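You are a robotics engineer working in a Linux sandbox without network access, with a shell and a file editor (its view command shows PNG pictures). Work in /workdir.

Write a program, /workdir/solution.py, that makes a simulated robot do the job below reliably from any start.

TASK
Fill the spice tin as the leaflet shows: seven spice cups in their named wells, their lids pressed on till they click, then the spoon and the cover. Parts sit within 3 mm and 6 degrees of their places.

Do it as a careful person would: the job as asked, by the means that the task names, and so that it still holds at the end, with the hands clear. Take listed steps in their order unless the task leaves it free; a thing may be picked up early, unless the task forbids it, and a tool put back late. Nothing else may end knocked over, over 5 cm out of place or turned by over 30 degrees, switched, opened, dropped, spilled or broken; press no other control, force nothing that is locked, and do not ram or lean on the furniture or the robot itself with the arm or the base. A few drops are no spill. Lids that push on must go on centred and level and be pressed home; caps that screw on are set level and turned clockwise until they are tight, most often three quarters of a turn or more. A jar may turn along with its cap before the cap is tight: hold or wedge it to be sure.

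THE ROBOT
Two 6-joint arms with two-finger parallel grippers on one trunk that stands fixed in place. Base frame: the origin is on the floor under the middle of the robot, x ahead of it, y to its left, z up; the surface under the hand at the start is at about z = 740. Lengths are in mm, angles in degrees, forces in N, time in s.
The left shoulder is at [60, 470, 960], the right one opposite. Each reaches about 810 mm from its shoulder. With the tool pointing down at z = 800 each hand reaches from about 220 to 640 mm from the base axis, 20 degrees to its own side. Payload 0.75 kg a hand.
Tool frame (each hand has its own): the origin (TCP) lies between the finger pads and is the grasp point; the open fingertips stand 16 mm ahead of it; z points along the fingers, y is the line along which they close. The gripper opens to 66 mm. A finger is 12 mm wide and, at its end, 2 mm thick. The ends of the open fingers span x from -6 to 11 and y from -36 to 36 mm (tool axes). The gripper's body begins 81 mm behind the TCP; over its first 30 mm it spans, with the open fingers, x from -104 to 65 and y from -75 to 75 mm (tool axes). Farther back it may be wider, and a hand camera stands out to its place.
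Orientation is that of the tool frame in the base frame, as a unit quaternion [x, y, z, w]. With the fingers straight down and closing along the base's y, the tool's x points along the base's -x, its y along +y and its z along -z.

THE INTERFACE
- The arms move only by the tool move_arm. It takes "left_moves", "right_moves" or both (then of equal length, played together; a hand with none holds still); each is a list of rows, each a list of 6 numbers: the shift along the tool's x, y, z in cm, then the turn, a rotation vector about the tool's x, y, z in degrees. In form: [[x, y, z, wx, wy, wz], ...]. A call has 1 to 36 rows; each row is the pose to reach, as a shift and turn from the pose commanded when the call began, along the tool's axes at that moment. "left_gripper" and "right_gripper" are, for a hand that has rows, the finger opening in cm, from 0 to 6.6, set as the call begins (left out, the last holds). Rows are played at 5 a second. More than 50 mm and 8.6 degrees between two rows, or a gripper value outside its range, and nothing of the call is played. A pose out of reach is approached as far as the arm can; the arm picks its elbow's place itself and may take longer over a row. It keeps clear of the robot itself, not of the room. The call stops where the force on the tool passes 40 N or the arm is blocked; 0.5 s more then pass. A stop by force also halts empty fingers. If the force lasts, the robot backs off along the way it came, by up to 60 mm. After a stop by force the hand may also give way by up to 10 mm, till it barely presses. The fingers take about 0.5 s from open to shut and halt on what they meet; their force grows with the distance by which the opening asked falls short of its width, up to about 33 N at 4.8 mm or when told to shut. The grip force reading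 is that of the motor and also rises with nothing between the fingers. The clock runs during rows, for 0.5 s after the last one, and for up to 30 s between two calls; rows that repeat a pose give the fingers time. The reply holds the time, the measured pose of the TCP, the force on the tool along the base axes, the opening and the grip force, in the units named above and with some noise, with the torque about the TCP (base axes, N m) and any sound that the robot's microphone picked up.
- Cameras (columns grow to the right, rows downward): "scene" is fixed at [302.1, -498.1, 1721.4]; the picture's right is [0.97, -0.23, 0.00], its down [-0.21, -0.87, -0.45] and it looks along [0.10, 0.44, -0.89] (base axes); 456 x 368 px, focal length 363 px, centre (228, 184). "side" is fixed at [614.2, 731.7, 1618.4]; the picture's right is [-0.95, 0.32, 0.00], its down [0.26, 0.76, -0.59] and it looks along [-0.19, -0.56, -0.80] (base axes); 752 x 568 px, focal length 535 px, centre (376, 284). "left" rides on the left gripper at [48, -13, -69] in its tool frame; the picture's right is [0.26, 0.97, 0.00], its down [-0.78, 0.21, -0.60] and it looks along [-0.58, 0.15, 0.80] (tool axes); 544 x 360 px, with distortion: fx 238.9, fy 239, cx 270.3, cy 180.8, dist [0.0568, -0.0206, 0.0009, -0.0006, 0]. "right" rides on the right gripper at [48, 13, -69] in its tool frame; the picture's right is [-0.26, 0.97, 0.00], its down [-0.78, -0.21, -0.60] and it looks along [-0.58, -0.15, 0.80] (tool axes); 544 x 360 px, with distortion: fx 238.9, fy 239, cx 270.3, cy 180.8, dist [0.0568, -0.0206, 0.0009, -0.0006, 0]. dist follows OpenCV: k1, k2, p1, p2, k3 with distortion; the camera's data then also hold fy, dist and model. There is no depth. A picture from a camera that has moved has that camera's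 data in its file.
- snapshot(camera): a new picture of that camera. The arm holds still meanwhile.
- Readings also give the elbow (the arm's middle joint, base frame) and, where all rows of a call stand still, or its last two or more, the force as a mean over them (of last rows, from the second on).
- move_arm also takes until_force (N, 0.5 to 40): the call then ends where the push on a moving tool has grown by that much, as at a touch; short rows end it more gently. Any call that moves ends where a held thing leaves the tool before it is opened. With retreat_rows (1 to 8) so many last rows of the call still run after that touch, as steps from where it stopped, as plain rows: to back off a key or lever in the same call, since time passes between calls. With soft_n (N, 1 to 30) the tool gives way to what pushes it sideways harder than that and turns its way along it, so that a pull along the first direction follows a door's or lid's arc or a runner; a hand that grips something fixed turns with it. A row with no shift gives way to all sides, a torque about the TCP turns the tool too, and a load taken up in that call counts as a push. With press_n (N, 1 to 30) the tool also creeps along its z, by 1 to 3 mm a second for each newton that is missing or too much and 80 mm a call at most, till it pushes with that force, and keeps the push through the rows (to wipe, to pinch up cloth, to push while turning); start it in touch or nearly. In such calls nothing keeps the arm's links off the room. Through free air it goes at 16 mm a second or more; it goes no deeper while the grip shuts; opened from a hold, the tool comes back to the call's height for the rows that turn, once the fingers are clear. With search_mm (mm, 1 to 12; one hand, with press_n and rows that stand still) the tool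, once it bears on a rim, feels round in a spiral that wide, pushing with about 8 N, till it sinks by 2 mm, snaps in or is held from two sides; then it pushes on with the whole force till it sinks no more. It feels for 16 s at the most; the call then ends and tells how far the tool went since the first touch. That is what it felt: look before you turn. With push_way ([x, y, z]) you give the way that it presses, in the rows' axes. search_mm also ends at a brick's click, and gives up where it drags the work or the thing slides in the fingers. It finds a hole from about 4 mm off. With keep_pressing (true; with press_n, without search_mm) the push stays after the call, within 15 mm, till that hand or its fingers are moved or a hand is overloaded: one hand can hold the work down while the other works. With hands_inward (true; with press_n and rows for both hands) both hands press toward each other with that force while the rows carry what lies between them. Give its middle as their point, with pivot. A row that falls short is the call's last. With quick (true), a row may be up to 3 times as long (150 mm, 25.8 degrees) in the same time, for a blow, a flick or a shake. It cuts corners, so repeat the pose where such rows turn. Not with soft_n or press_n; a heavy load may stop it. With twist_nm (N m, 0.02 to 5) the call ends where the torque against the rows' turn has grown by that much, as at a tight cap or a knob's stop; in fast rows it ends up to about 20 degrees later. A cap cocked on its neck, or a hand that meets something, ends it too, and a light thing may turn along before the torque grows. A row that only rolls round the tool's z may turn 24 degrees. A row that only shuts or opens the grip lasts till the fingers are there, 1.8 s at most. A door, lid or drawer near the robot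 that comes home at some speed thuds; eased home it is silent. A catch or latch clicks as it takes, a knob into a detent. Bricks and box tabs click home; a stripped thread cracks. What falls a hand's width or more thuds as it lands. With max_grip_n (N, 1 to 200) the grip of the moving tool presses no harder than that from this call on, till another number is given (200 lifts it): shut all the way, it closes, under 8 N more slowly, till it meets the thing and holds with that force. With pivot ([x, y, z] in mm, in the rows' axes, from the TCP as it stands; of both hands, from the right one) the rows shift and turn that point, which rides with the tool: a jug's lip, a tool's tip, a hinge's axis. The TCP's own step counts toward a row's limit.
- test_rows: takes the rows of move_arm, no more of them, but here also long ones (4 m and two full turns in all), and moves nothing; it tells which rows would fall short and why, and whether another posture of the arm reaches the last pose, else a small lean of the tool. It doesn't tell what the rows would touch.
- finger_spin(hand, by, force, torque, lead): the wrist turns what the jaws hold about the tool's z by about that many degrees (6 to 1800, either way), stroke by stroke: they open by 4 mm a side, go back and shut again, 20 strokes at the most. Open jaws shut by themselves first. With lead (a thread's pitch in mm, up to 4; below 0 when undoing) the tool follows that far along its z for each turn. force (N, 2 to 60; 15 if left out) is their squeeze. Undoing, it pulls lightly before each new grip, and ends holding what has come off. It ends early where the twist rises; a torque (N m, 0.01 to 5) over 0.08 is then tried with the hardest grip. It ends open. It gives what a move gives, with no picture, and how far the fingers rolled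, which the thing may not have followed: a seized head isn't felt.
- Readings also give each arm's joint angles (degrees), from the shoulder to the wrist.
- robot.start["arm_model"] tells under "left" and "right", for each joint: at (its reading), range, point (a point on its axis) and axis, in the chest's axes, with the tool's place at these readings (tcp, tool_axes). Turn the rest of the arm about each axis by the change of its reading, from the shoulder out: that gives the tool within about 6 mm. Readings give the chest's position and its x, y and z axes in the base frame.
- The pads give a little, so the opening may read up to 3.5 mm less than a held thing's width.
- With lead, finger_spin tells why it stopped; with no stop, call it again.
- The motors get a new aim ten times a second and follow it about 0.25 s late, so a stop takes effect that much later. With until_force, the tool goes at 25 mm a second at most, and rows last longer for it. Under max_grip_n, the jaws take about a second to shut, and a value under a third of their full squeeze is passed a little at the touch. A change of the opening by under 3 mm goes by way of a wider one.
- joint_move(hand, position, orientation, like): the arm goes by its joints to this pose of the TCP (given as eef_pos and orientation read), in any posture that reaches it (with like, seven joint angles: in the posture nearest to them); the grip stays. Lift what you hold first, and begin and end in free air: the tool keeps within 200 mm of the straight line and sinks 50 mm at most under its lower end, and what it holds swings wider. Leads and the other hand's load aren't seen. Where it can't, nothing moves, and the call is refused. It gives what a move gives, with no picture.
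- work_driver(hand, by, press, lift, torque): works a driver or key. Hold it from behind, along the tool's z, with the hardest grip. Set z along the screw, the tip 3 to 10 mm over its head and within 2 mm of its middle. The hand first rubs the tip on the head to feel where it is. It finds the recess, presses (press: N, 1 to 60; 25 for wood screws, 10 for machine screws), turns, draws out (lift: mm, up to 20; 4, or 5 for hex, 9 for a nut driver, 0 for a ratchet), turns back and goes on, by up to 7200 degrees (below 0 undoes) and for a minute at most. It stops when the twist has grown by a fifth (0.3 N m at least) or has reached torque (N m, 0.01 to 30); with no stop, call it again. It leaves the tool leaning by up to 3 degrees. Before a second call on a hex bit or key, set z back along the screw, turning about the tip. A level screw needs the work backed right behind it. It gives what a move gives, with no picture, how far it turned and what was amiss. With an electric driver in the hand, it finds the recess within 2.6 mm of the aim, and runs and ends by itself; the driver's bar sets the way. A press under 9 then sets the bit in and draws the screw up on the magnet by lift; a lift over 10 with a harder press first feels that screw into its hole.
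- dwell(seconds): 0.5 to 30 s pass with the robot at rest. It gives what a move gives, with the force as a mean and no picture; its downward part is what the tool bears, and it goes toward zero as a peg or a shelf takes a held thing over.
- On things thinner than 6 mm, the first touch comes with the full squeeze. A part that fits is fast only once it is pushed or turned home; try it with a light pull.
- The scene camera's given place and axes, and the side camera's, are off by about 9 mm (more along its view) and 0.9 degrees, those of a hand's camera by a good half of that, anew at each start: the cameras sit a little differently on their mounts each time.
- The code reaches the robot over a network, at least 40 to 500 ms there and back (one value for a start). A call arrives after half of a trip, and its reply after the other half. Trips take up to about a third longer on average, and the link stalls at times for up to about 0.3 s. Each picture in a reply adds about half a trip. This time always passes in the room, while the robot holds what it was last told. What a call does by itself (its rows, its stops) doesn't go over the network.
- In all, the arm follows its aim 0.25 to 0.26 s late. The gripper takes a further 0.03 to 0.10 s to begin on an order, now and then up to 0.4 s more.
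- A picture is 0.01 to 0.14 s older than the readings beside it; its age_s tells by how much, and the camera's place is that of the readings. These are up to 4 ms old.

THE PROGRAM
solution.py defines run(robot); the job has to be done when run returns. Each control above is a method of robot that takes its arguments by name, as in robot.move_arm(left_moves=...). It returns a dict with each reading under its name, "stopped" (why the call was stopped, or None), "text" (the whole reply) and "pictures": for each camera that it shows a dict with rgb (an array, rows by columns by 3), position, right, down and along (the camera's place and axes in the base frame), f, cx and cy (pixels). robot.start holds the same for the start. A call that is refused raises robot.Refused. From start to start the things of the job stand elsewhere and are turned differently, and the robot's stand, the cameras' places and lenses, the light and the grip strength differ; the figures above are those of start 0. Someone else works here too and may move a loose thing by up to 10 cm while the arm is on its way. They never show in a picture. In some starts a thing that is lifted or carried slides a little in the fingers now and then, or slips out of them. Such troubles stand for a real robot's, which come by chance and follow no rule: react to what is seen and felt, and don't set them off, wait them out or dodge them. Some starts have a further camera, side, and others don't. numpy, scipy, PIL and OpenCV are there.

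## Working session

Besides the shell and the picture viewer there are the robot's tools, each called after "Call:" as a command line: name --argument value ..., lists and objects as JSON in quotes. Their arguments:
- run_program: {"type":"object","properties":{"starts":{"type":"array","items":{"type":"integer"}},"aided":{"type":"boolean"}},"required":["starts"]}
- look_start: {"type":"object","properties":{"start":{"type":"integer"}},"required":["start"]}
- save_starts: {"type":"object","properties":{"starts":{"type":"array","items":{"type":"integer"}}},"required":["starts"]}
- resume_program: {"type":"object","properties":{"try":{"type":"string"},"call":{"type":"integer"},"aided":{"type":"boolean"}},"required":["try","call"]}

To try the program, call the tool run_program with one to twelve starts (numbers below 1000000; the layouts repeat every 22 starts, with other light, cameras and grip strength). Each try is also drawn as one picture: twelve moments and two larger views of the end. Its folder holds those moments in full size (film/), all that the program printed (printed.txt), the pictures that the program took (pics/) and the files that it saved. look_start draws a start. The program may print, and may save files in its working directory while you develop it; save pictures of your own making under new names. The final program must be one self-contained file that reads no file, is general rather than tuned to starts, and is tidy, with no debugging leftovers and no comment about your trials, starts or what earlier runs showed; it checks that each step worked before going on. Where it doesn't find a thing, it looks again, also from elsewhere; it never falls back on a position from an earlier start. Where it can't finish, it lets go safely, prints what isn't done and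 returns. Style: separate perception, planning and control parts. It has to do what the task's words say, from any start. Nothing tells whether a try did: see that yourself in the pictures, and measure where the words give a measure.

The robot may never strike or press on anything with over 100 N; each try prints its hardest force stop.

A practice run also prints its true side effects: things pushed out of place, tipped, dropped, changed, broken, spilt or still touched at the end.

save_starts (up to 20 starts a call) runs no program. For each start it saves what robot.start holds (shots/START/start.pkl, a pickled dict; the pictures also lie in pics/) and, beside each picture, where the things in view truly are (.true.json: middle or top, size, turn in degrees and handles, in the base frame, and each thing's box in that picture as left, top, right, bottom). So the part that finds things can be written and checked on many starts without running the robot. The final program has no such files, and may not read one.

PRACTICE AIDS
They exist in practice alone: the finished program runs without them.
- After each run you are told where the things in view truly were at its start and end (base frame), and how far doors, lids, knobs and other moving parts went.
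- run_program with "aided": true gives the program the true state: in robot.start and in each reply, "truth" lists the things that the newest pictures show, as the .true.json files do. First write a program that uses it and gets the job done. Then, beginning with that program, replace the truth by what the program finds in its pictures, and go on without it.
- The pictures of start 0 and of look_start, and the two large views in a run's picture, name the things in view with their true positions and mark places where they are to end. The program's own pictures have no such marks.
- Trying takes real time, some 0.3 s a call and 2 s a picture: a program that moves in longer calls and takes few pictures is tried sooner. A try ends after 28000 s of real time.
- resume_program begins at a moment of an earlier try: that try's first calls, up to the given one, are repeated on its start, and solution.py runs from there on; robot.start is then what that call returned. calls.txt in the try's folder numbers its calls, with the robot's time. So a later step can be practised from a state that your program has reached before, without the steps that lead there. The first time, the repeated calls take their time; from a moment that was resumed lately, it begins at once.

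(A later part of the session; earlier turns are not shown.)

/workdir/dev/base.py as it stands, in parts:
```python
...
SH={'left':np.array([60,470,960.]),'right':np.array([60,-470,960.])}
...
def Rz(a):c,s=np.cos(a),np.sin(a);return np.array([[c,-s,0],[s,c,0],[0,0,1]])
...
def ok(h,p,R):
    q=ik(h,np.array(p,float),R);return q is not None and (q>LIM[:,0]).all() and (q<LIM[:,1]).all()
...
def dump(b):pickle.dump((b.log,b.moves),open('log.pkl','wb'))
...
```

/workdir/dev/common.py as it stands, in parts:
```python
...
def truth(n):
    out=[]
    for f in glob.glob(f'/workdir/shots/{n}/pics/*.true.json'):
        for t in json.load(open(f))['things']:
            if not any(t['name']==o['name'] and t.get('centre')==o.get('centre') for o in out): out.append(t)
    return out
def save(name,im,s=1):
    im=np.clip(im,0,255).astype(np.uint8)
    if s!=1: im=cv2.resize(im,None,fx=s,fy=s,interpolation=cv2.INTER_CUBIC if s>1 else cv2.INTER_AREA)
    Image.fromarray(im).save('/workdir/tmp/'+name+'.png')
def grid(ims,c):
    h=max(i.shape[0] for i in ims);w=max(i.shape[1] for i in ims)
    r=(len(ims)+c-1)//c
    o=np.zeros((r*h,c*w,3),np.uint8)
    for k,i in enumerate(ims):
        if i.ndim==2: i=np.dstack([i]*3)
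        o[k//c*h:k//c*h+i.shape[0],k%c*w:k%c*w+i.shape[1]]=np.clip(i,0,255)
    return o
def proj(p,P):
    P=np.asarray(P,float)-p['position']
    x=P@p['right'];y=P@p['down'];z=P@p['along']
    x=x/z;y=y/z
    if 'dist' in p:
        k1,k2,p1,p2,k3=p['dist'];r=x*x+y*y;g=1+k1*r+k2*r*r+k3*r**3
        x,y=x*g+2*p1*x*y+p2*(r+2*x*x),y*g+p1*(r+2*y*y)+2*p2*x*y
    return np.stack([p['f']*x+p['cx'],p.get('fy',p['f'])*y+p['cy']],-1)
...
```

View /workdir/tmp/a.png

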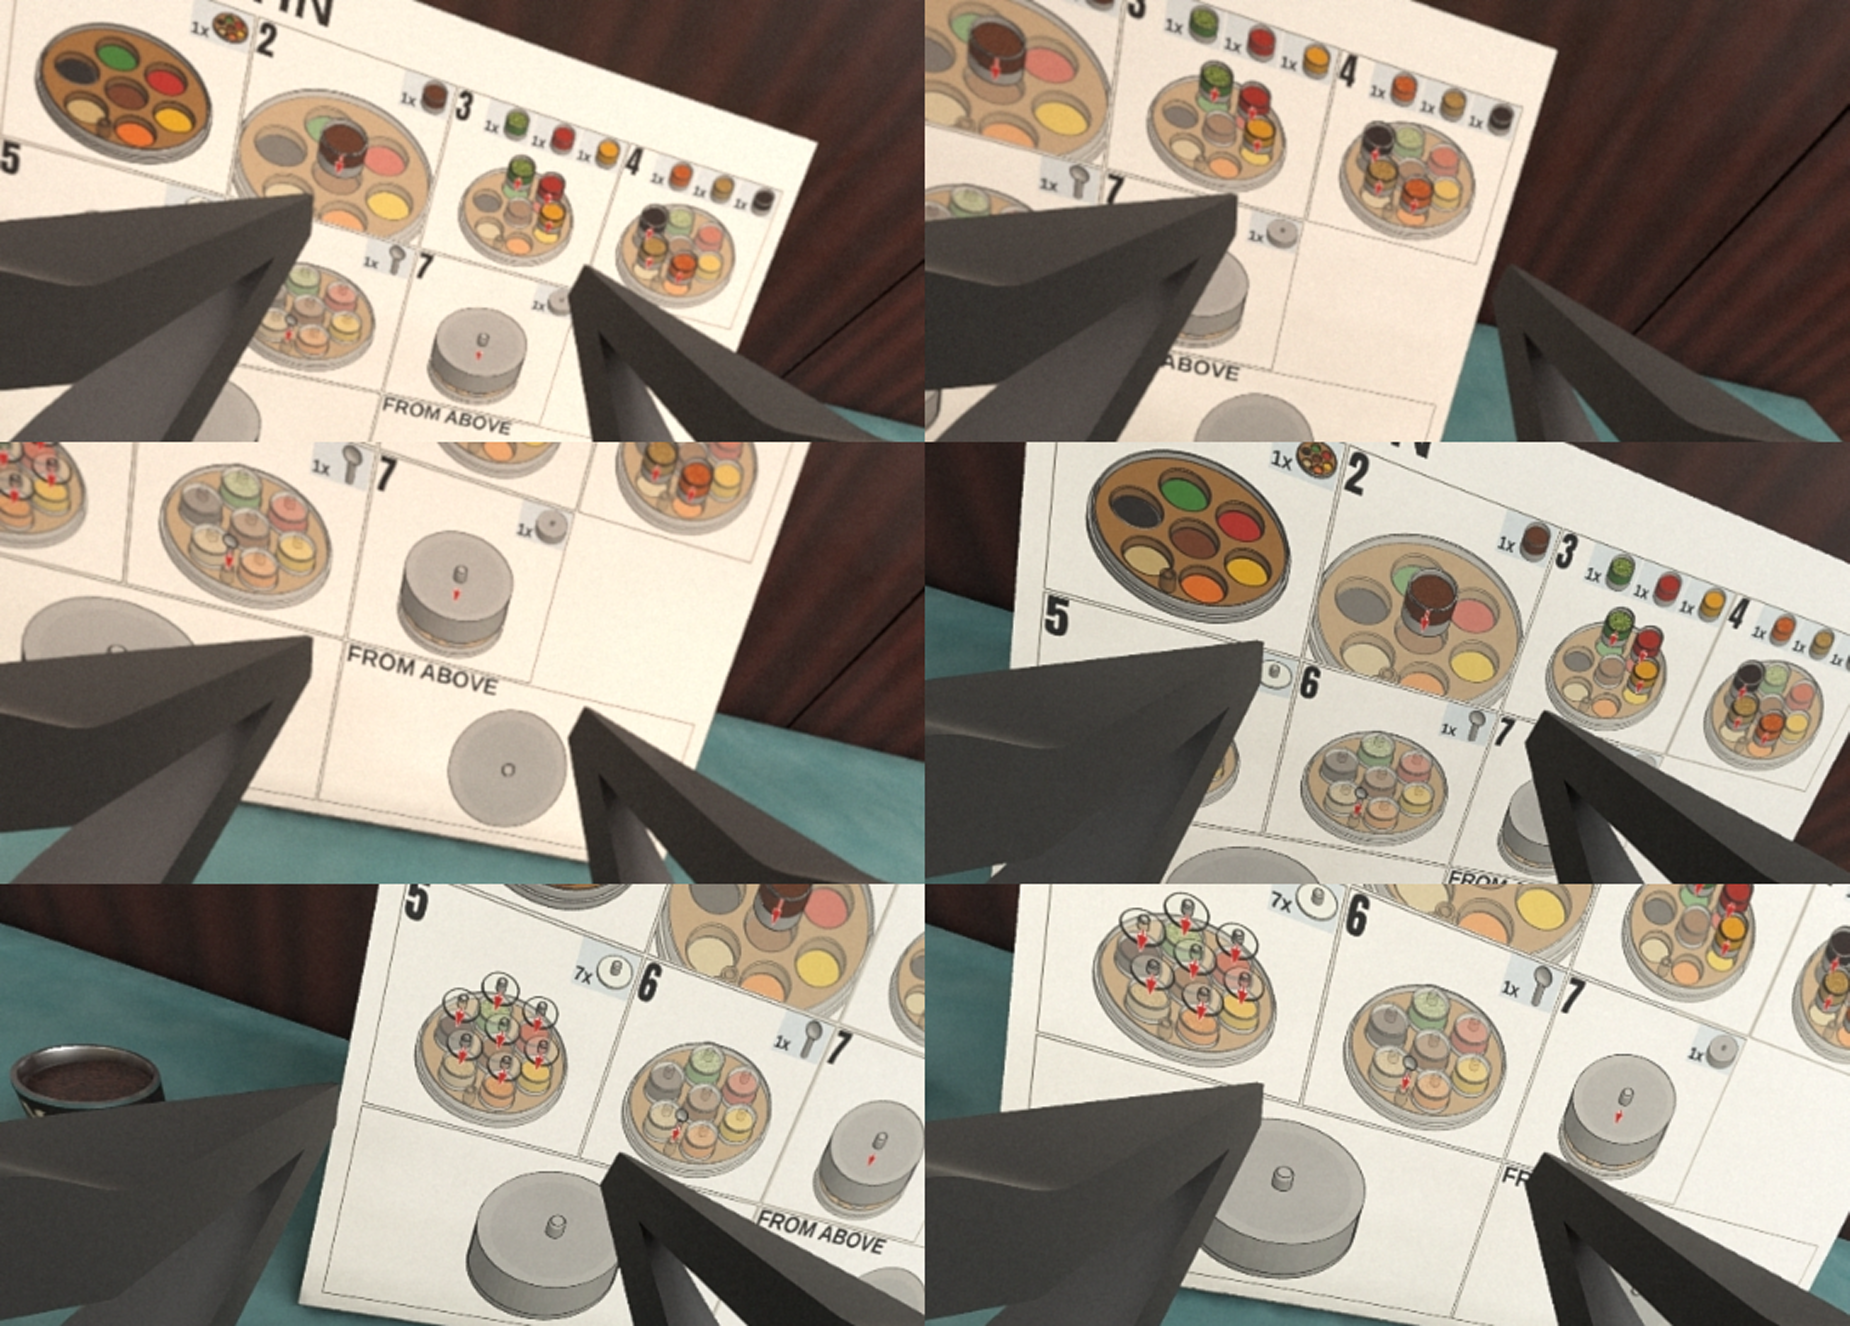

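View /workdir/tmp/b.png

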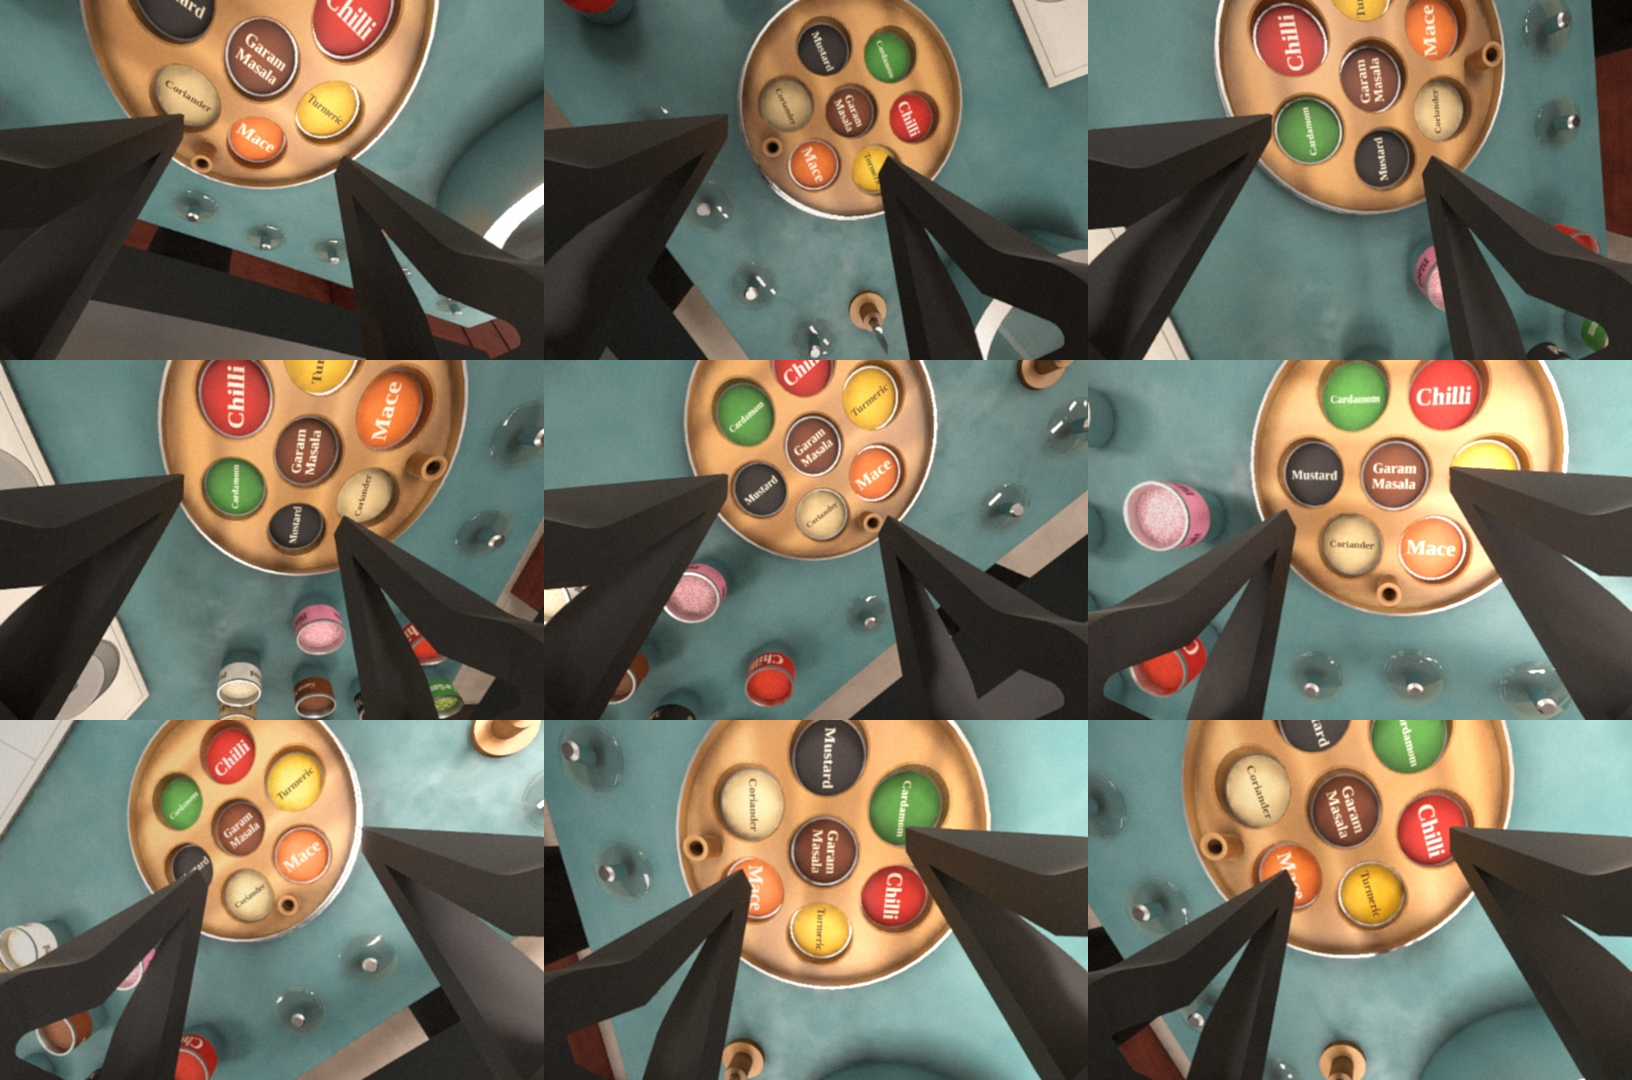

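```bash
cd /workdir/dev; cat > fit0.py <<'E'
from common import *;from base import *
from scipy.optimize import least_squares
from scipy.ndimage import map_coordinates,gaussian_filter1d
np.set_printoptions(precision=2,suppress=True,linewidth=200)
NAMES=['garam','turmeric','chilli','cardamom','mustard','coriander','mace']
COL=np.array([[120,65,50],[225,185,45],[195,45,45],[75,150,60],[58,55,58],[195,175,125],[235,125,55]],float)
WOOD=np.array([215,160,100.])
def wells(s=68): return np.array([[0,0,0]]+[[s*np.cos(k*np.pi/3),s*np.sin(k*np.pi/3),0] for k in range(6)])
def cam(p): return np.array(p['position']),Rot.from_matrix(np.column_stack([p['right'],p['down'],p['along']])).as_matrix()
def withpose(p,c,R): return dict(p,position=c,right=R[:,0],down=R[:,1],along=R[:,2])
def samp(im,uv):
    s=uv.shape[:-1];u=uv.reshape(s[0],-1,2).astype(np.float32)
    return cv2.remap(im,u[...,0],u[...,1],cv2.INTER_LINEAR,borderMode=cv2.BORDER_REPLICATE).reshape(*s,*im.shape[2:])
def fmask(L,h):
    a=np.array([l['pic']['rgb'] for l in L if l['cam']==h and l['tag']!='fing']).astype(float)
    s=np.percentile(a.max(3)-a.min(3),85,axis=0);v=np.percentile(a.max(3),90,axis=0)
    m=((s<22)&(v<125)).astype(np.uint8);m=cv2.dilate(cv2.morphologyEx(m,cv2.MORPH_OPEN,np.ones((3,3))),np.ones((7,7)));m[:3]=m[-3:]=1;m[:,:3]=m[:,-3:]=1;return m.astype(np.float32)
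def feat(c):
    l=np.log(c+12);return np.stack([l[...,0]-l[...,1],l[...,1]-l[...,2],.35*l.mean(-1)],-1)
def fit(p,mask,T,yaw,s=68,rl=23.5):
    c,R=cam(p);Q=Rz(yaw);c=Q.T@(c-T);R=Q.T@R;im=p['rgb'].astype(np.float32);F=feat(cv2.GaussianBlur(im,(0,0),1.)).astype(np.float32)
    th=np.arange(48)*np.pi/24;U=np.column_stack([np.cos(th),np.sin(th),0*th]);W=wells(s)+[0,0,2]
    P=W[:,None]+U[::4]*19;best=[]
    uv=proj(withpose(p,c,R),P)
    g=np.stack(np.meshgrid(np.arange(-40,41,2),np.arange(-40,41,2)),-1).reshape(-1,1,1,2)
    d=np.minimum(np.linalg.norm(samp(F,uv+g)-feat(COL)[:,None],axis=-1),.45);m=samp(mask,uv+g);d=d*(1-m)+.3*m
    k=g[d.mean((1,2)).argmin()].ravel();R=R@Rot.from_rotvec([k[1]/260,-k[0]/260,0]).as_matrix()
    for w in (8,6,4,3,2.5):
        pp=withpose(p,c,R);P=W[:,None]+U*rl;uv=proj(pp,P);t=proj(pp,P+np.cross([0,0,.1],U))-uv;t/=np.linalg.norm(t,axis=-1,keepdims=True)
        n=np.stack([-t[...,1],t[...,0]],-1);n*=np.sign((n*(proj(pp,P+U*.1)-uv)).sum(-1,keepdims=True))
        o=np.arange(-w-2,w+2.01,.25);S=uv[:,:,None]+n[:,:,None]*o[:,None];C=samp(im,S);ok=samp(mask,S).max(-1)<.1
        ray=c-P;top=P+ray*(14/ray[...,2:]);ok&=np.linalg.norm((top-W[:,None])[...,:2],axis=-1)<25
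        iu=proj(pp,W[:,None]+U*20);I=samp(im,iu);im_=samp(mask,iu)
        ref=np.array([np.median(I[k][im_[k]<.1],0) if (im_[k]<.1).any() else COL[k] for k in range(7)])
        D=np.linalg.norm(feat(C)-feat(ref)[:,None,None],axis=-1)
        G=np.linalg.norm(gaussian_filter1d(C,2,axis=2,order=1),axis=-1)
        Sc=np.minimum(G,G*.2+3)*np.exp(-(np.roll(D,7,-1)/.2)**2)*(np.roll(D,-4,-1)>np.roll(D,4,-1))*(G>=np.roll(G,1,-1))*(G>=np.roll(G,-1,-1))*(abs(o)<=w)
        j=Sc.argmax(-1);ok&=Sc.max(-1)>.7;tg=(uv+n*o[j][...,None])[ok];N=n[ok];PP=P[ok]
        f=lambda x:((proj(withpose(p,c+x[:3],R@Rot.from_rotvec(x[3:]/200).as_matrix()),PP)-tg)*N).sum(-1)
        r=least_squares(f,np.zeros(6),loss='cauchy',f_scale=w/8);c=c+r.x[:3];R=R@Rot.from_rotvec(r.x[3:]/200).as_matrix()
    return c,R,ok.sum(),np.median(abs(r.fun)),np.median(r.fun)
if __name__=='__main__':
  out=[]
  for n in (3,7):
    L,M=pickle.load(open(f'../runs/004_start{n}/log.pkl','rb'));t=[t for t in truth(n) if t['name']=='spice tin'][0];T=np.array([*t['centre'][:2],740]);yaw=np.radians(t['yaw'])
    for h in SH:
        m=fmask(L,h)
        for l in L:
            if l['tag']=='tin' and l['cam']==h:
                c,R,k,e,b=fit(l['pic'],m,T,yaw);c0,R0=cam(l['pic']);cw=Rz(yaw)@c+T;Rw=Rz(yaw)@R
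                if n==3:print(h,k,round(e,2),round(b,2),cw-c0,Rot.from_matrix(Rw@R0.T).as_rotvec(degrees=True),l['read'][h+'_joint angles'])
                out.append(dict(l,n=n,c=c,R=R,e=e,k=k,mask=m,T=T,yaw=yaw))
  pickle.dump(out,open('../tmp/fit0.pkl','wb'))
E
python3 fit0.py
```

```text
left 217 0.65 -0.13 [  3.94   6.7  -10.23] [-0.34  0.53 -0.42] [50.4, 24.8, 0.0, 96.5, -15.9, 31.5, -146.3]
left 153 0.52 -0.14 [16.58  1.84 -8.58] [1.85 4.06 0.69] [48.2, 46.7, 0.0, 52.1, 3.6, 79.7, -118.4]
left 248 0.68 -0.4 [-8.37 -3.25 -4.39] [ 2.55 -2.33  1.53] [56.1, 38.9, 0.0, 58.4, -19.7, 81.5, -117.8]
left 195 0.64 -0.21 [25.34 -1.31 -7.62] [2.67 5.6  0.93] [50.4, 51.9, 0.0, 40.2, -7.4, 88.8, -110.9]
left 216 0.69 -0.19 [ 5.55 13.48 -6.22] [-1.6  -0.51  0.73] [62.0, 21.9, 0.0, 96.7, -40.9, 52.5, -92.5]
left 210 0.56 -0.24 [-8.32 -7.56 -5.78] [ 2.48 -3.85  1.4 ] [65.2, 26.5, 0.0, 95.6, -50.1, 49.5, -90.8]
left 192 0.6 -0.28 [-2.84  0.12 -2.81] [ 2.21 -1.19  1.15] [52.9, 35.7, 0.0, 72.9, -8.9, 68.1, -83.7]
left 193 0.59 -0.19 [-12.36 -10.9   -9.47] [ 3.92 -4.31  1.67] [66.3, 44.7, 0.0, 53.5, -27.4, 93.4, -68.6]
left 212 0.6 -0.15 [-5.32  4.55 -3.83] [ 1.01 -2.39  1.13] [59.0, 48.6, 0.0, 50.5, -18.5, 86.5, -47.7]
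left 180 0.57 -0.1 [ 4.42 14.98 -9.86] [-0.99  0.79 -0.39] [45.8, 32.0, 0.0, 74.5, 5.9, 69.9, -44.0]
left 223 0.51 -0.18 [ -5.09 -11.46  -6.71] [ 4.97 -1.79  1.61] [53.3, 50.7, 0.0, 37.8, -5.2, 100.5, -12.8]
left 152 0.67 0.05 [-2.91  0.08 -1.7 ] [ 2.93 -0.51  0.68] [50.8, 43.7, 0.0, 61.9, -4.3, 71.0, 5.8]
left 160 0.74 -0.05 [-7.42 -2.65 -7.26] [ 3.66 -2.19  1.02] [52.3, 53.3, 0.0, 42.7, -3.2, 87.9, 31.4]
left 190 0.85 -0.12 [-0.14  4.46 -8.04] [ 0.38  1.79 -0.42] [29.6, 50.1, 0.0, 52.7, 31.9, 81.2, 86.2]
left 219 0.56 -0.25 [-10.34  -7.39  -8.44] [ 4.27 -1.65  0.03] [43.9, 49.5, 0.0, 43.6, 12.9, 88.6, 87.6]
left 211 0.65 -0.38 [ 2.37 -3.84 -6.03] [ 2.73  2.09 -0.08] [33.7, 47.8, 0.0, 53.4, 25.4, 77.4, 98.1]
left 209 0.51 -0.07 [ 9.16 -7.11 -9.52] [ 2.95  4.01 -0.36] [32.7, 36.7, 0.0, 71.8, 29.2, 62.7, 98.4]
left 181 0.68 -0.1 [ -2.26  10.45 -10.97] [-2.74  1.49 -0.69] [33.0, 28.4, 0.0, 94.3, 41.3, 46.7, 110.7]
left 180 0.49 -0.18 [-7.3  -5.87 -4.35] [ 3.43 -1.19 -0.21] [44.3, 47.4, 0.0, 52.9, 7.6, 78.8, 112.4]
left 196 0.55 -0.23 [ 1.88 -8.26 -6.25] [3.92 1.25 0.25] [41.7, 48.0, 0.0, 49.7, 9.6, 77.2, 113.6]
left 161 0.46 -0.22 [-1.69 -6.19 -4.35] [ 3.53 -0.07  0.37] [45.8, 51.5, 0.0, 47.7, 7.0, 80.6, 122.6]
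left 192 0.68 -0.37 [ 11.89  -4.16 -10.41] [2.65 3.83 0.31] [37.8, 33.7, 0.0, 70.4, 15.0, 67.3, 125.3]
left 224 0.78 -0.35 [ -9.09 -17.89  -6.03] [ 5.05 -0.18 -0.11] [38.1, 21.4, 0.0, 91.2, 20.1, 48.4, 128.0]
left 189 0.47 -0.21 [-1.29 -8.91 -7.87] [ 4.12 -0.47  1.1 ] [52.1, 50.8, 0.0, 40.5, -6.1, 86.2, 152.2]
left 159 0.8 -0.36 [-11.64  -5.22 -11.97] [ 2.01 -2.13  0.57] [48.3, 19.2, 0.0, 106.9, 6.0, 27.7, 163.0]
left 234 0.63 -0.33 [-13.24 -10.59  -8.48] [ 3.56 -1.96  0.3 ] [46.0, 19.1, 0.0, 95.6, 5.3, 41.5, 164.7]
right 212 0.5 -0.24 [-1.95 -6.47 -4.58] [1.31 0.5  0.32] [55.5, 25.5, 0.0, 92.3, -13.6, 27.5, -151.1]
right 197 0.37 -0.13 [ 6.96 -5.47 -7.21] [2.49 3.5  1.19] [51.5, 58.5, 0.0, 28.1, -3.6, 81.1, -149.1]
right 154 0.82 -0.24 [ 4.97 -2.81 -5.08] [1.28 3.37 0.2 ] [60.5, 48.7, 0.0, 60.4, -14.2, 54.7, -148.6]
right 168 0.5 -0.29 [-7.46 -4.43 -5.48] [ 0.92 -1.19 -0.79] [56.2, 25.9, 0.0, 102.5, -23.7, 11.9, -138.3]
right 234 0.65 -0.43 [-5.2  -7.91 -7.13] [2.52 0.65 0.9 ] [62.4, 56.1, 0.0, 31.4, -18.6, 83.5, -120.6]
right 196 0.61 -0.26 [-1.48 -8.19 -5.96] [2.44 1.22 0.69] [65.6, 56.0, 0.0, 42.2, -28.1, 66.9, -114.7]
right 182 0.48 -0.07 [ -3.16  -8.91 -11.29] [ 1.03  0.44 -0.3 ] [73.5, 29.1, 0.0, 89.6, -57.7, 47.5, -112.3]
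right 180 0.4 -0.19 [ 3.17 -4.88 -2.03] [2.42 1.18 1.44] [52.8, 59.4, 0.0, 19.7, 1.6, 94.3, -87.4]
right 160 0.46 -0.13 [ 6.95 -4.18 -3.31] [2.79 1.55 1.45] [49.5, 51.7, 0.0, 42.9, 8.5, 76.0, -86.8]
right 173 0.51 -0.07 [-0.63 -6.78 -8.51] [ 0.91  0.83 -1.01] [69.5, 27.9, 0.0, 99.1, -72.6, 40.0, -84.6]
right 208 0.61 -0.12 [ 8.29 -4.71 -2.4 ] [1.16 3.46 1.11] [66.8, 52.5, 0.0, 50.9, -34.3, 70.2, -82.4]
right 198 0.53 -0.2 [ -9.05  -6.21 -13.29] [ 1.91 -0.67  0.62] [70.8, 57.1, 0.0, 33.6, -33.2, 91.1, -77.2]
right 182 0.64 -0.02 [  3.73 -13.26  -7.46] [3.97 0.5  1.41] [55.3, 53.5, 0.0, 40.0, 0.3, 82.0, -13.1]
right 182 0.67 -0.11 [ 2.47 -9.07 -5.73] [2.76 0.4  1.1 ] [56.3, 51.4, 0.0, 43.2, -0.4, 78.9, -9.0]
right 164 0.69 -0.1 [-0.24 -8.16  0.24] [1.54 0.81 1.13] [55.0, 54.7, 0.0, 39.0, -0.6, 79.9, 39.1]
right 203 0.46 -0.23 [ -4.26 -11.62  -2.7 ] [ 3.07 -1.22  0.16] [36.7, 42.5, 0.0, 71.6, 47.9, 56.0, 81.5]
right 161 0.27 -0.09 [-3.03 -9.58 -2.  ] [ 2.38 -0.79  0.16] [36.1, 35.5, 0.0, 82.7, 53.0, 42.5, 105.0]
right 215 0.75 -0.41 [-13.09  -3.67  -0.45] [ 0.93 -2.02  1.27] [48.5, 60.0, 0.0, 33.3, 17.9, 72.4, 126.3]
right 233 0.74 -0.43 [-12.18  -7.96  -1.55] [ 1.94 -1.55  0.78] [48.5, 49.0, 0.0, 47.8, 18.2, 67.3, 130.2]
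right 171 0.62 -0.37 [ 7.75 -4.37 -4.97] [1.48 3.61 1.04] [46.5, 51.9, 0.0, 49.9, 16.0, 63.1, 135.2]
right 249 0.73 -0.25 [-16.24  -6.49  -4.41] [ 1.39 -1.93  1.1 ] [50.1, 38.3, 0.0, 59.9, 8.2, 60.9, 136.7]
right 226 0.55 -0.23 [ -4.97 -11.56  -2.8 ] [ 3.02 -0.1   0.71] [42.8, 46.5, 0.0, 52.0, 23.7, 64.1, 138.6]
right 161 0.57 -0.27 [-5.52 -6.84 -1.54] [ 1.66 -0.65 -0.48] [43.7, 34.5, 0.0, 87.0, 29.3, 28.6, 138.8]
right 183 0.75 -0.25 [-7.88 -7.6  -2.35] [ 2.16 -0.77  0.54] [49.1, 42.7, 0.0, 68.3, 12.8, 46.5, 142.1]
right 188 0.62 -0.32 [ 2.25 -6.62 -4.02] [1.78 2.78 0.86] [52.1, 59.2, 0.0, 32.2, -0.2, 76.3, 152.3]
right 185 0.55 -0.28 [ 14.17  -2.   -10.27] [1.31 4.93 1.63] [45.3, 54.2, 0.0, 32.5, 14.1, 81.3, 157.8]
```

```bash
cd /workdir/dev; cat > t.py <<'E'
from fit0 import *
O=pickle.load(open('../tmp/fit0.pkl','rb'))
for rl in (23,23.5,24,24.5,25):
    r=[fit(o['pic'],o['mask'],o['T'],o['yaw'],68,rl)[2:] for o in O[52::4]];print(rl,np.mean(r,0))
ims=[]
th=np.arange(24)*np.pi/12;U=np.column_stack([np.cos(th),np.sin(th),0*th])
for o in (O[52],O[75]):
    im=cv2.resize(o['pic']['rgb'],None,fx=3,fy=3,interpolation=cv2.INTER_CUBIC)
    for u in proj(withpose(o['pic'],o['c'],o['R']),(wells()[:,None]+U*23.5+[0,0,2]).reshape(-1,3)):cv2.circle(im,tuple(np.round(u*3+1).astype(int)),1,(0,255,255),-1)
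    ims.append(im[:750,330:1300])
save('a',grid(ims,2))
E
python3 t.py
```

```text
23 [194.92   0.65  -0.27]
23.5 [190.23   0.57  -0.21]
24 [182.31   0.48  -0.11]
24.5 [173.46   0.42  -0.04]
25 [163.54   0.37  -0.01]
```

View /workdir/tmp/a.png

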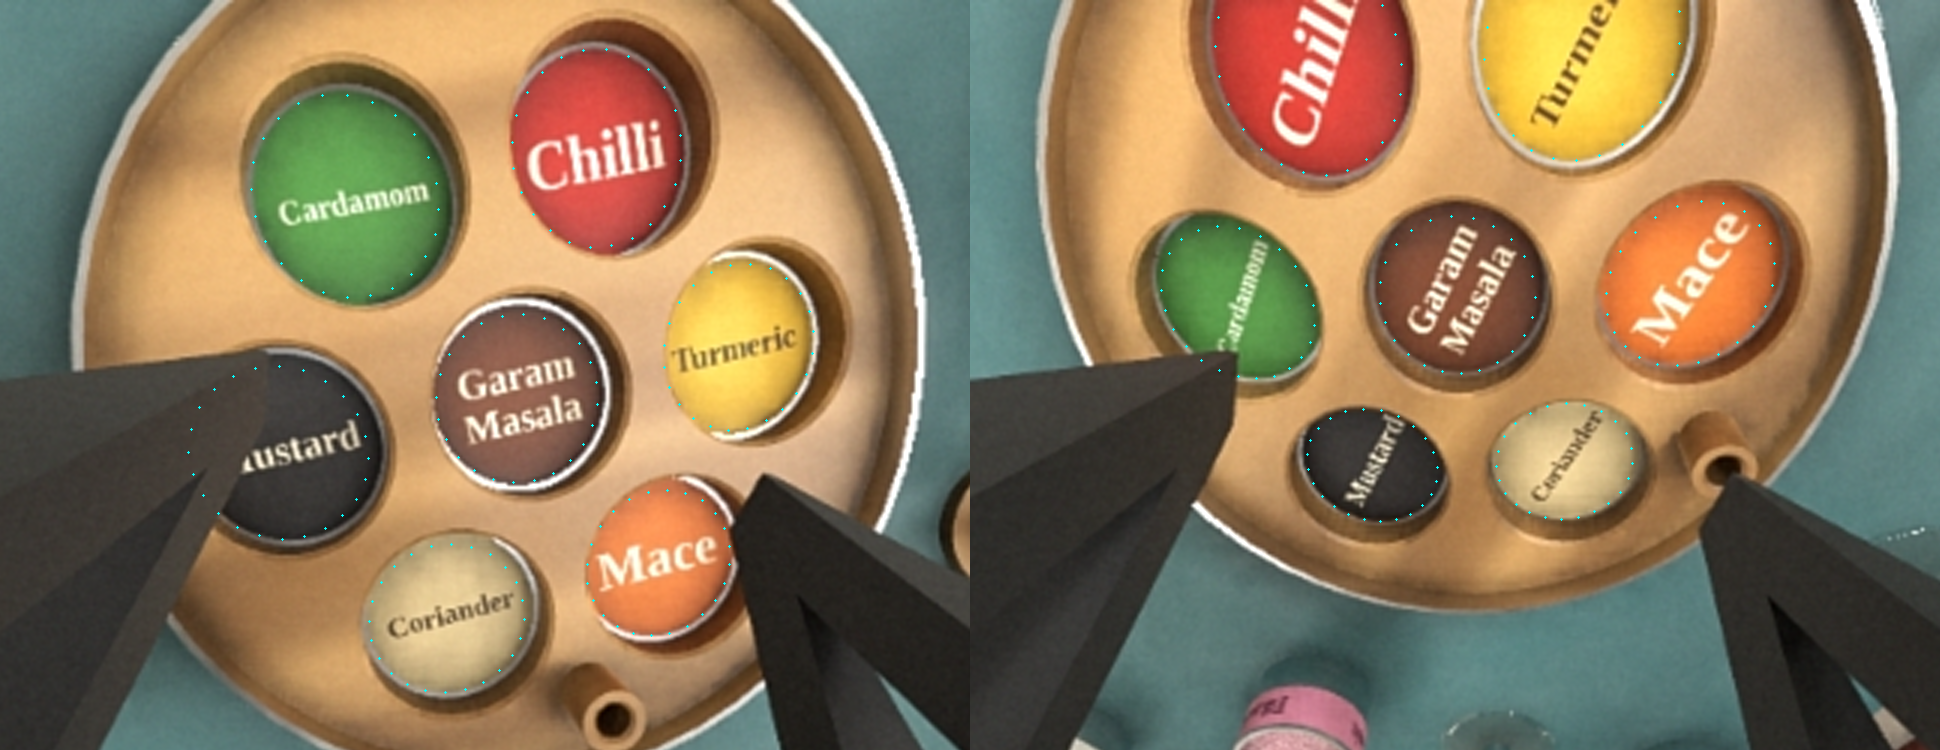

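```bash
cd /workdir/dev; sed -i 's/axis=-1)<25$/axis=-1)<26/' fit0.py; cat > rz.py <<'E'
from fit0 import *
def grads(p,s=.6):
    im=cv2.GaussianBlur(p['rgb'].astype(np.float32),(0,0),s)
    return np.dstack([cv2.Sobel(im,-1,1,0),cv2.Sobel(im,-1,0,1)])/8
def rzmap(O,axes,rs,zs,n=36):
    th=np.arange(n)*2*np.pi/n+.01;U=np.column_stack([np.cos(th),np.sin(th),0*th]);A=np.zeros((len(zs),len(rs)));Wt=A+1e-9
    for o in O:
        pp=withpose(o['pic'],o['c'],o['R']);G=grads(pp);Gx=G[...,:3].copy();Gy=G[...,3:].copy()
        for a in axes:
            P=np.array(a,float)+rs[None,:,None,None]*U+zs[:,None,None,None]*np.array([0,0,1.]);uv=proj(pp,P)
            t=np.roll(uv,1,2)-np.roll(uv,-1,2);t/=np.linalg.norm(t,axis=-1,keepdims=True)
            g=np.linalg.norm(-samp(Gx,uv)*t[...,1:]+samp(Gy,uv)*t[...,:1],axis=-1);m=1-samp(o['mask'],uv)
            A+=(np.sqrt(g)*m).sum(-1);Wt+=m.sum(-1)
    return A/Wt
def show(A,rs,zs,k=5):
    from scipy.ndimage import maximum_filter
    pk=np.argwhere((A==maximum_filter(A,5)));pk=sorted(pk,key=lambda p:-A[tuple(p)])[:7]
    print([(round(float(rs[j]),2),round(float(zs[i]),2),round(float(A[i,j]),2)) for i,j in pk])
    im=cv2.applyColorMap(((A-A.min())/np.ptp(A)*255).astype(np.uint8)[::-1],cv2.COLORMAP_TURBO)[...,::-1];im=cv2.resize(im,None,fx=k,fy=k,interpolation=0)
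    for j,r in enumerate(rs):
        if abs(r/2-round(r/2))<.01:cv2.putText(im,'%d'%round(r),(j*k,12),0,.4,(255,255,255));im[15:22,j*k+k//2]=255
    for j,r in enumerate(zs[::-1]):
        if abs(r/2-round(r/2))<.01:cv2.putText(im,'%d-'%round(r),(0,j*k+6),0,.4,(255,255,255))
    return im
E
cat > t.py <<'E'
from rz import *
O=pickle.load(open('../tmp/fit0.pkl','rb'))[52:]
for o in O: o['c'],o['R'],o['k'],o['e'],b=fit(o['pic'],o['mask'],o['T'],o['yaw'],68,24.4)
print(np.round([o['e'] for o in O],2))
O=[o for o in O if o['e']<.35]
ims=[]
for ax,rs,zs in [(wells(),np.arange(20,32,.2),np.arange(-2,24,.25)),([[0,0,0]],np.arange(106,124,.25),np.arange(-2,40,.33333)),([[0,-94,0]],np.arange(0,14,.25),np.arange(10,46,.3333))]:
    ims.append(show(rzmap(O,ax,rs,zs),rs,zs))
save('a',grid(ims,3))
E
time python3 t.py
```

```text
[0.78 0.55 0.81 0.59 0.48 0.53 0.52 0.4  0.45 0.47 0.51 0.48 0.67 0.67 0.47 0.56 0.55 0.34 0.72 0.43 0.32 0.56 0.81 0.31 0.53 0.77 0.28 0.41 0.44 0.34 0.39 0.44 0.4  0.43 0.25 0.49 0.28 0.47 0.47
 0.58 0.37 0.44 0.59 0.32 0.26 0.63 0.64 0.48 0.6  0.35 0.43 0.49]
[(27.8, 11.25, 5.56), (24.6, 1.75, 4.77), (20.4, 0.0, 3.19)]
[(109.0, 23.67, 6.12), (109.25, 26.67, 5.91), (112.5, 19.67, 5.34), (112.5, 23.0, 5.2), (115.5, 16.33, 5.14), (114.5, 18.33, 5.11), (116.75, 7.67, 3.96)]
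[(0.25, 35.33, 5.52), (5.0, 29.33, 5.47), (0.25, 24.0, 5.09), (1.75, 22.0, 4.9), (0.25, 19.67, 4.88), (2.25, 38.33, 4.03), (0.25, 44.33, 3.7)]/workdir/dev/rz.py:11: RuntimeWarning: invalid value encountered in divide
  t=np.roll(uv,1,2)-np.roll(uv,-1,2);t/=np.linalg.norm(t,axis=-1,keepdims=True)
/workdir/dev/rz.py:19: RuntimeWarning: invalid value encountered in cast
  im=cv2.applyColorMap(((A-A.min())/np.ptp(A)*255).astype(np.uint8)[::-1],cv2.COLORMAP_TURBO)[...,::-1];im=cv2.resize(im,None,fx=k,fy=k,interpolation=0)

real	0m4.772s
user	0m4.887s
sys	0m0.290s
```

View /workdir/tmp/a.png

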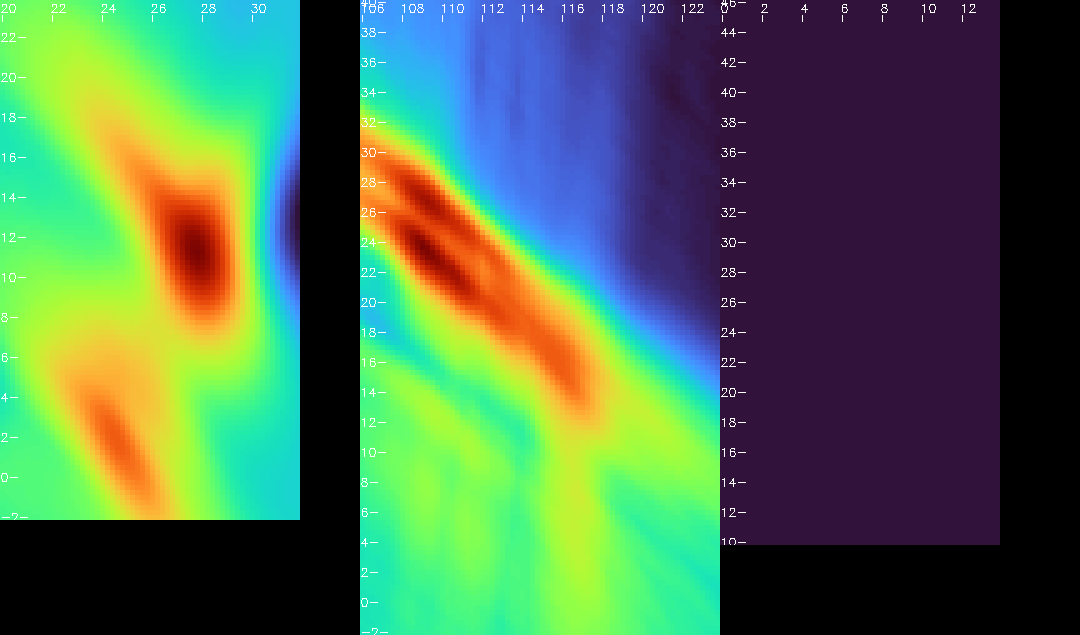

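```bash
cd /workdir/dev; python3 - <<'E'
s=open('fit0.py').read()
s=s.replace("def wells(s=68): return np.array(","DW=np.zeros((7,3))\ndef wells(s=68): return DW+np.array(")
s=s.replace("    return c,R,ok.sum()","    fit.obs=(np.nonzero(ok)[0],np.broadcast_to(U,P.shape)[ok],tg,N)\n    return c,R,ok.sum()")
open('fit0.py','w').write(s)
E
cat > t.py <<'E'
from rz import *
import fit0
from scipy.sparse import lil_matrix
O=pickle.load(open('../tmp/fit0.pkl','rb'))[52:]
rl=24.4
for it in range(3):
  for o in O: o['c'],o['R'],o['k'],o['e'],b=fit(o['pic'],o['mask'],o['T'],o['yaw'],68,rl);o['obs']=fit.obs
  print(np.median([o['e'] for o in O]))
  S=O[::3]
  def f(x):
    W=wells()+[0,0,2];W[1:,:2]+=x[:12].reshape(6,2);out=[x[:12]*.3,x[13:18]*(1e-3 if it==2 else 1e3)]
    for i,o in enumerate(S):
        y=x[18+6*i:24+6*i];k,U,tg,N=o['obs'];p=withpose(o['pic'],o['c']+y[:3],o['R']@Rot.from_rotvec(y[3:]/200).as_matrix())
        p.update(f=p['f']+x[13],fy=p['fy']+x[13],cx=p['cx']+x[14],cy=p['cy']+x[15],dist=p['dist']+[x[16]/100,x[17]/100,0,0,0])
        out.append(((proj(p,W[k]+U*(rl+x[12]))-tg)*N).sum(-1))
    return np.concatenate(out)
  r=least_squares(f,np.zeros(18+6*len(S)),loss='cauchy',f_scale=.4,max_nfev=25);print(r.x[:18],np.median(abs(r.fun)))
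  if it<2:fit0.DW[1:,:2]+=r.x[:12].reshape(6,2);rl+=r.x[12]
W=wells();print(np.hypot(W[:,0],W[:,1]),np.degrees(np.arctan2(W[:,1],W[:,0])),rl)
ims=[]
for ax,rs,zs in [(wells(),np.arange(20,32,.2),np.arange(-2,24,.25)),([[0,0,0]],np.arange(106,124,.25),np.arange(-2,40,.33333))]+[([[0,-y,0]],np.arange(1,14,.25),np.arange(10,46,.3333)) for y in (92,94,96,98)]:
    ims.append(show(rzmap(O,ax,rs,zs),rs,zs))
save('a',grid(ims,6),.8)
E
time python3 t.py
```

```text
0.47459118378520404
[-0.3   0.14 -0.43  0.27 -0.52  0.49  0.04  0.08 -0.71  0.26 -0.23  0.32  0.54  0.   -0.   -0.   -0.   -0.  ] 0.4646477368256653
0.4393556427941068
[ 0.49  0.1   0.11 -0.01  0.4  -0.61  0.38 -0.13  0.08 -0.08  0.28 -0.42  0.61 -0.    0.    0.    0.    0.  ] 0.2698043625751744
0.25606392807373524
[ 0.03  0.18 -0.07  0.08 -0.02 -0.14  0.09 -0.15 -0.7   0.36  0.12 -0.07  0.1  -1.52 -0.32  0.26 -0.35 -0.49] 0.2845246440814486
[ 0.   68.19 68.06 67.96 67.58 68.16 68.11] [   0.      0.2    60.35  120.14 -179.96 -120.53  -60.  ] 25.55352962788635
[(27.6, 14.0, 5.63), (25.4, 2.5, 5.01), (20.0, 1.75, 3.06)]
[(108.75, 25.67, 6.42), (111.0, 26.0, 6.07), (108.75, 29.0, 6.0), (117.5, 40.0, 1.25), (121.75, 40.0, 1.15), (123.75, 40.0, 1.14)]
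[(5.25, 33.33, 5.95), (1.0, 40.66, 4.9), (1.0, 23.33, 4.37), (11.0, 36.66, 3.73), (11.0, 14.67, 3.46), (13.75, 19.33, 3.11)]
[(1.0, 37.66, 5.22), (5.0, 30.33, 4.98), (7.0, 30.33, 4.92), (2.25, 24.67, 4.44), (1.0, 44.66, 4.0), (11.75, 12.0, 3.29)]
[(1.0, 34.33, 4.79), (4.0, 27.33, 4.39), (7.0, 27.33, 4.38), (5.0, 28.33, 4.38), (1.0, 21.0, 4.31), (2.25, 37.66, 4.3), (1.0, 23.0, 4.26)]
[(1.5, 32.66, 4.18), (1.0, 31.0, 4.17), (1.0, 21.0, 4.13), (10.25, 31.0, 4.11), (1.0, 19.33, 4.11), (4.75, 25.67, 3.97), (6.75, 25.0, 3.93)]
real	0m33.003s
user	0m43.342s
sys	0m0.959s
```

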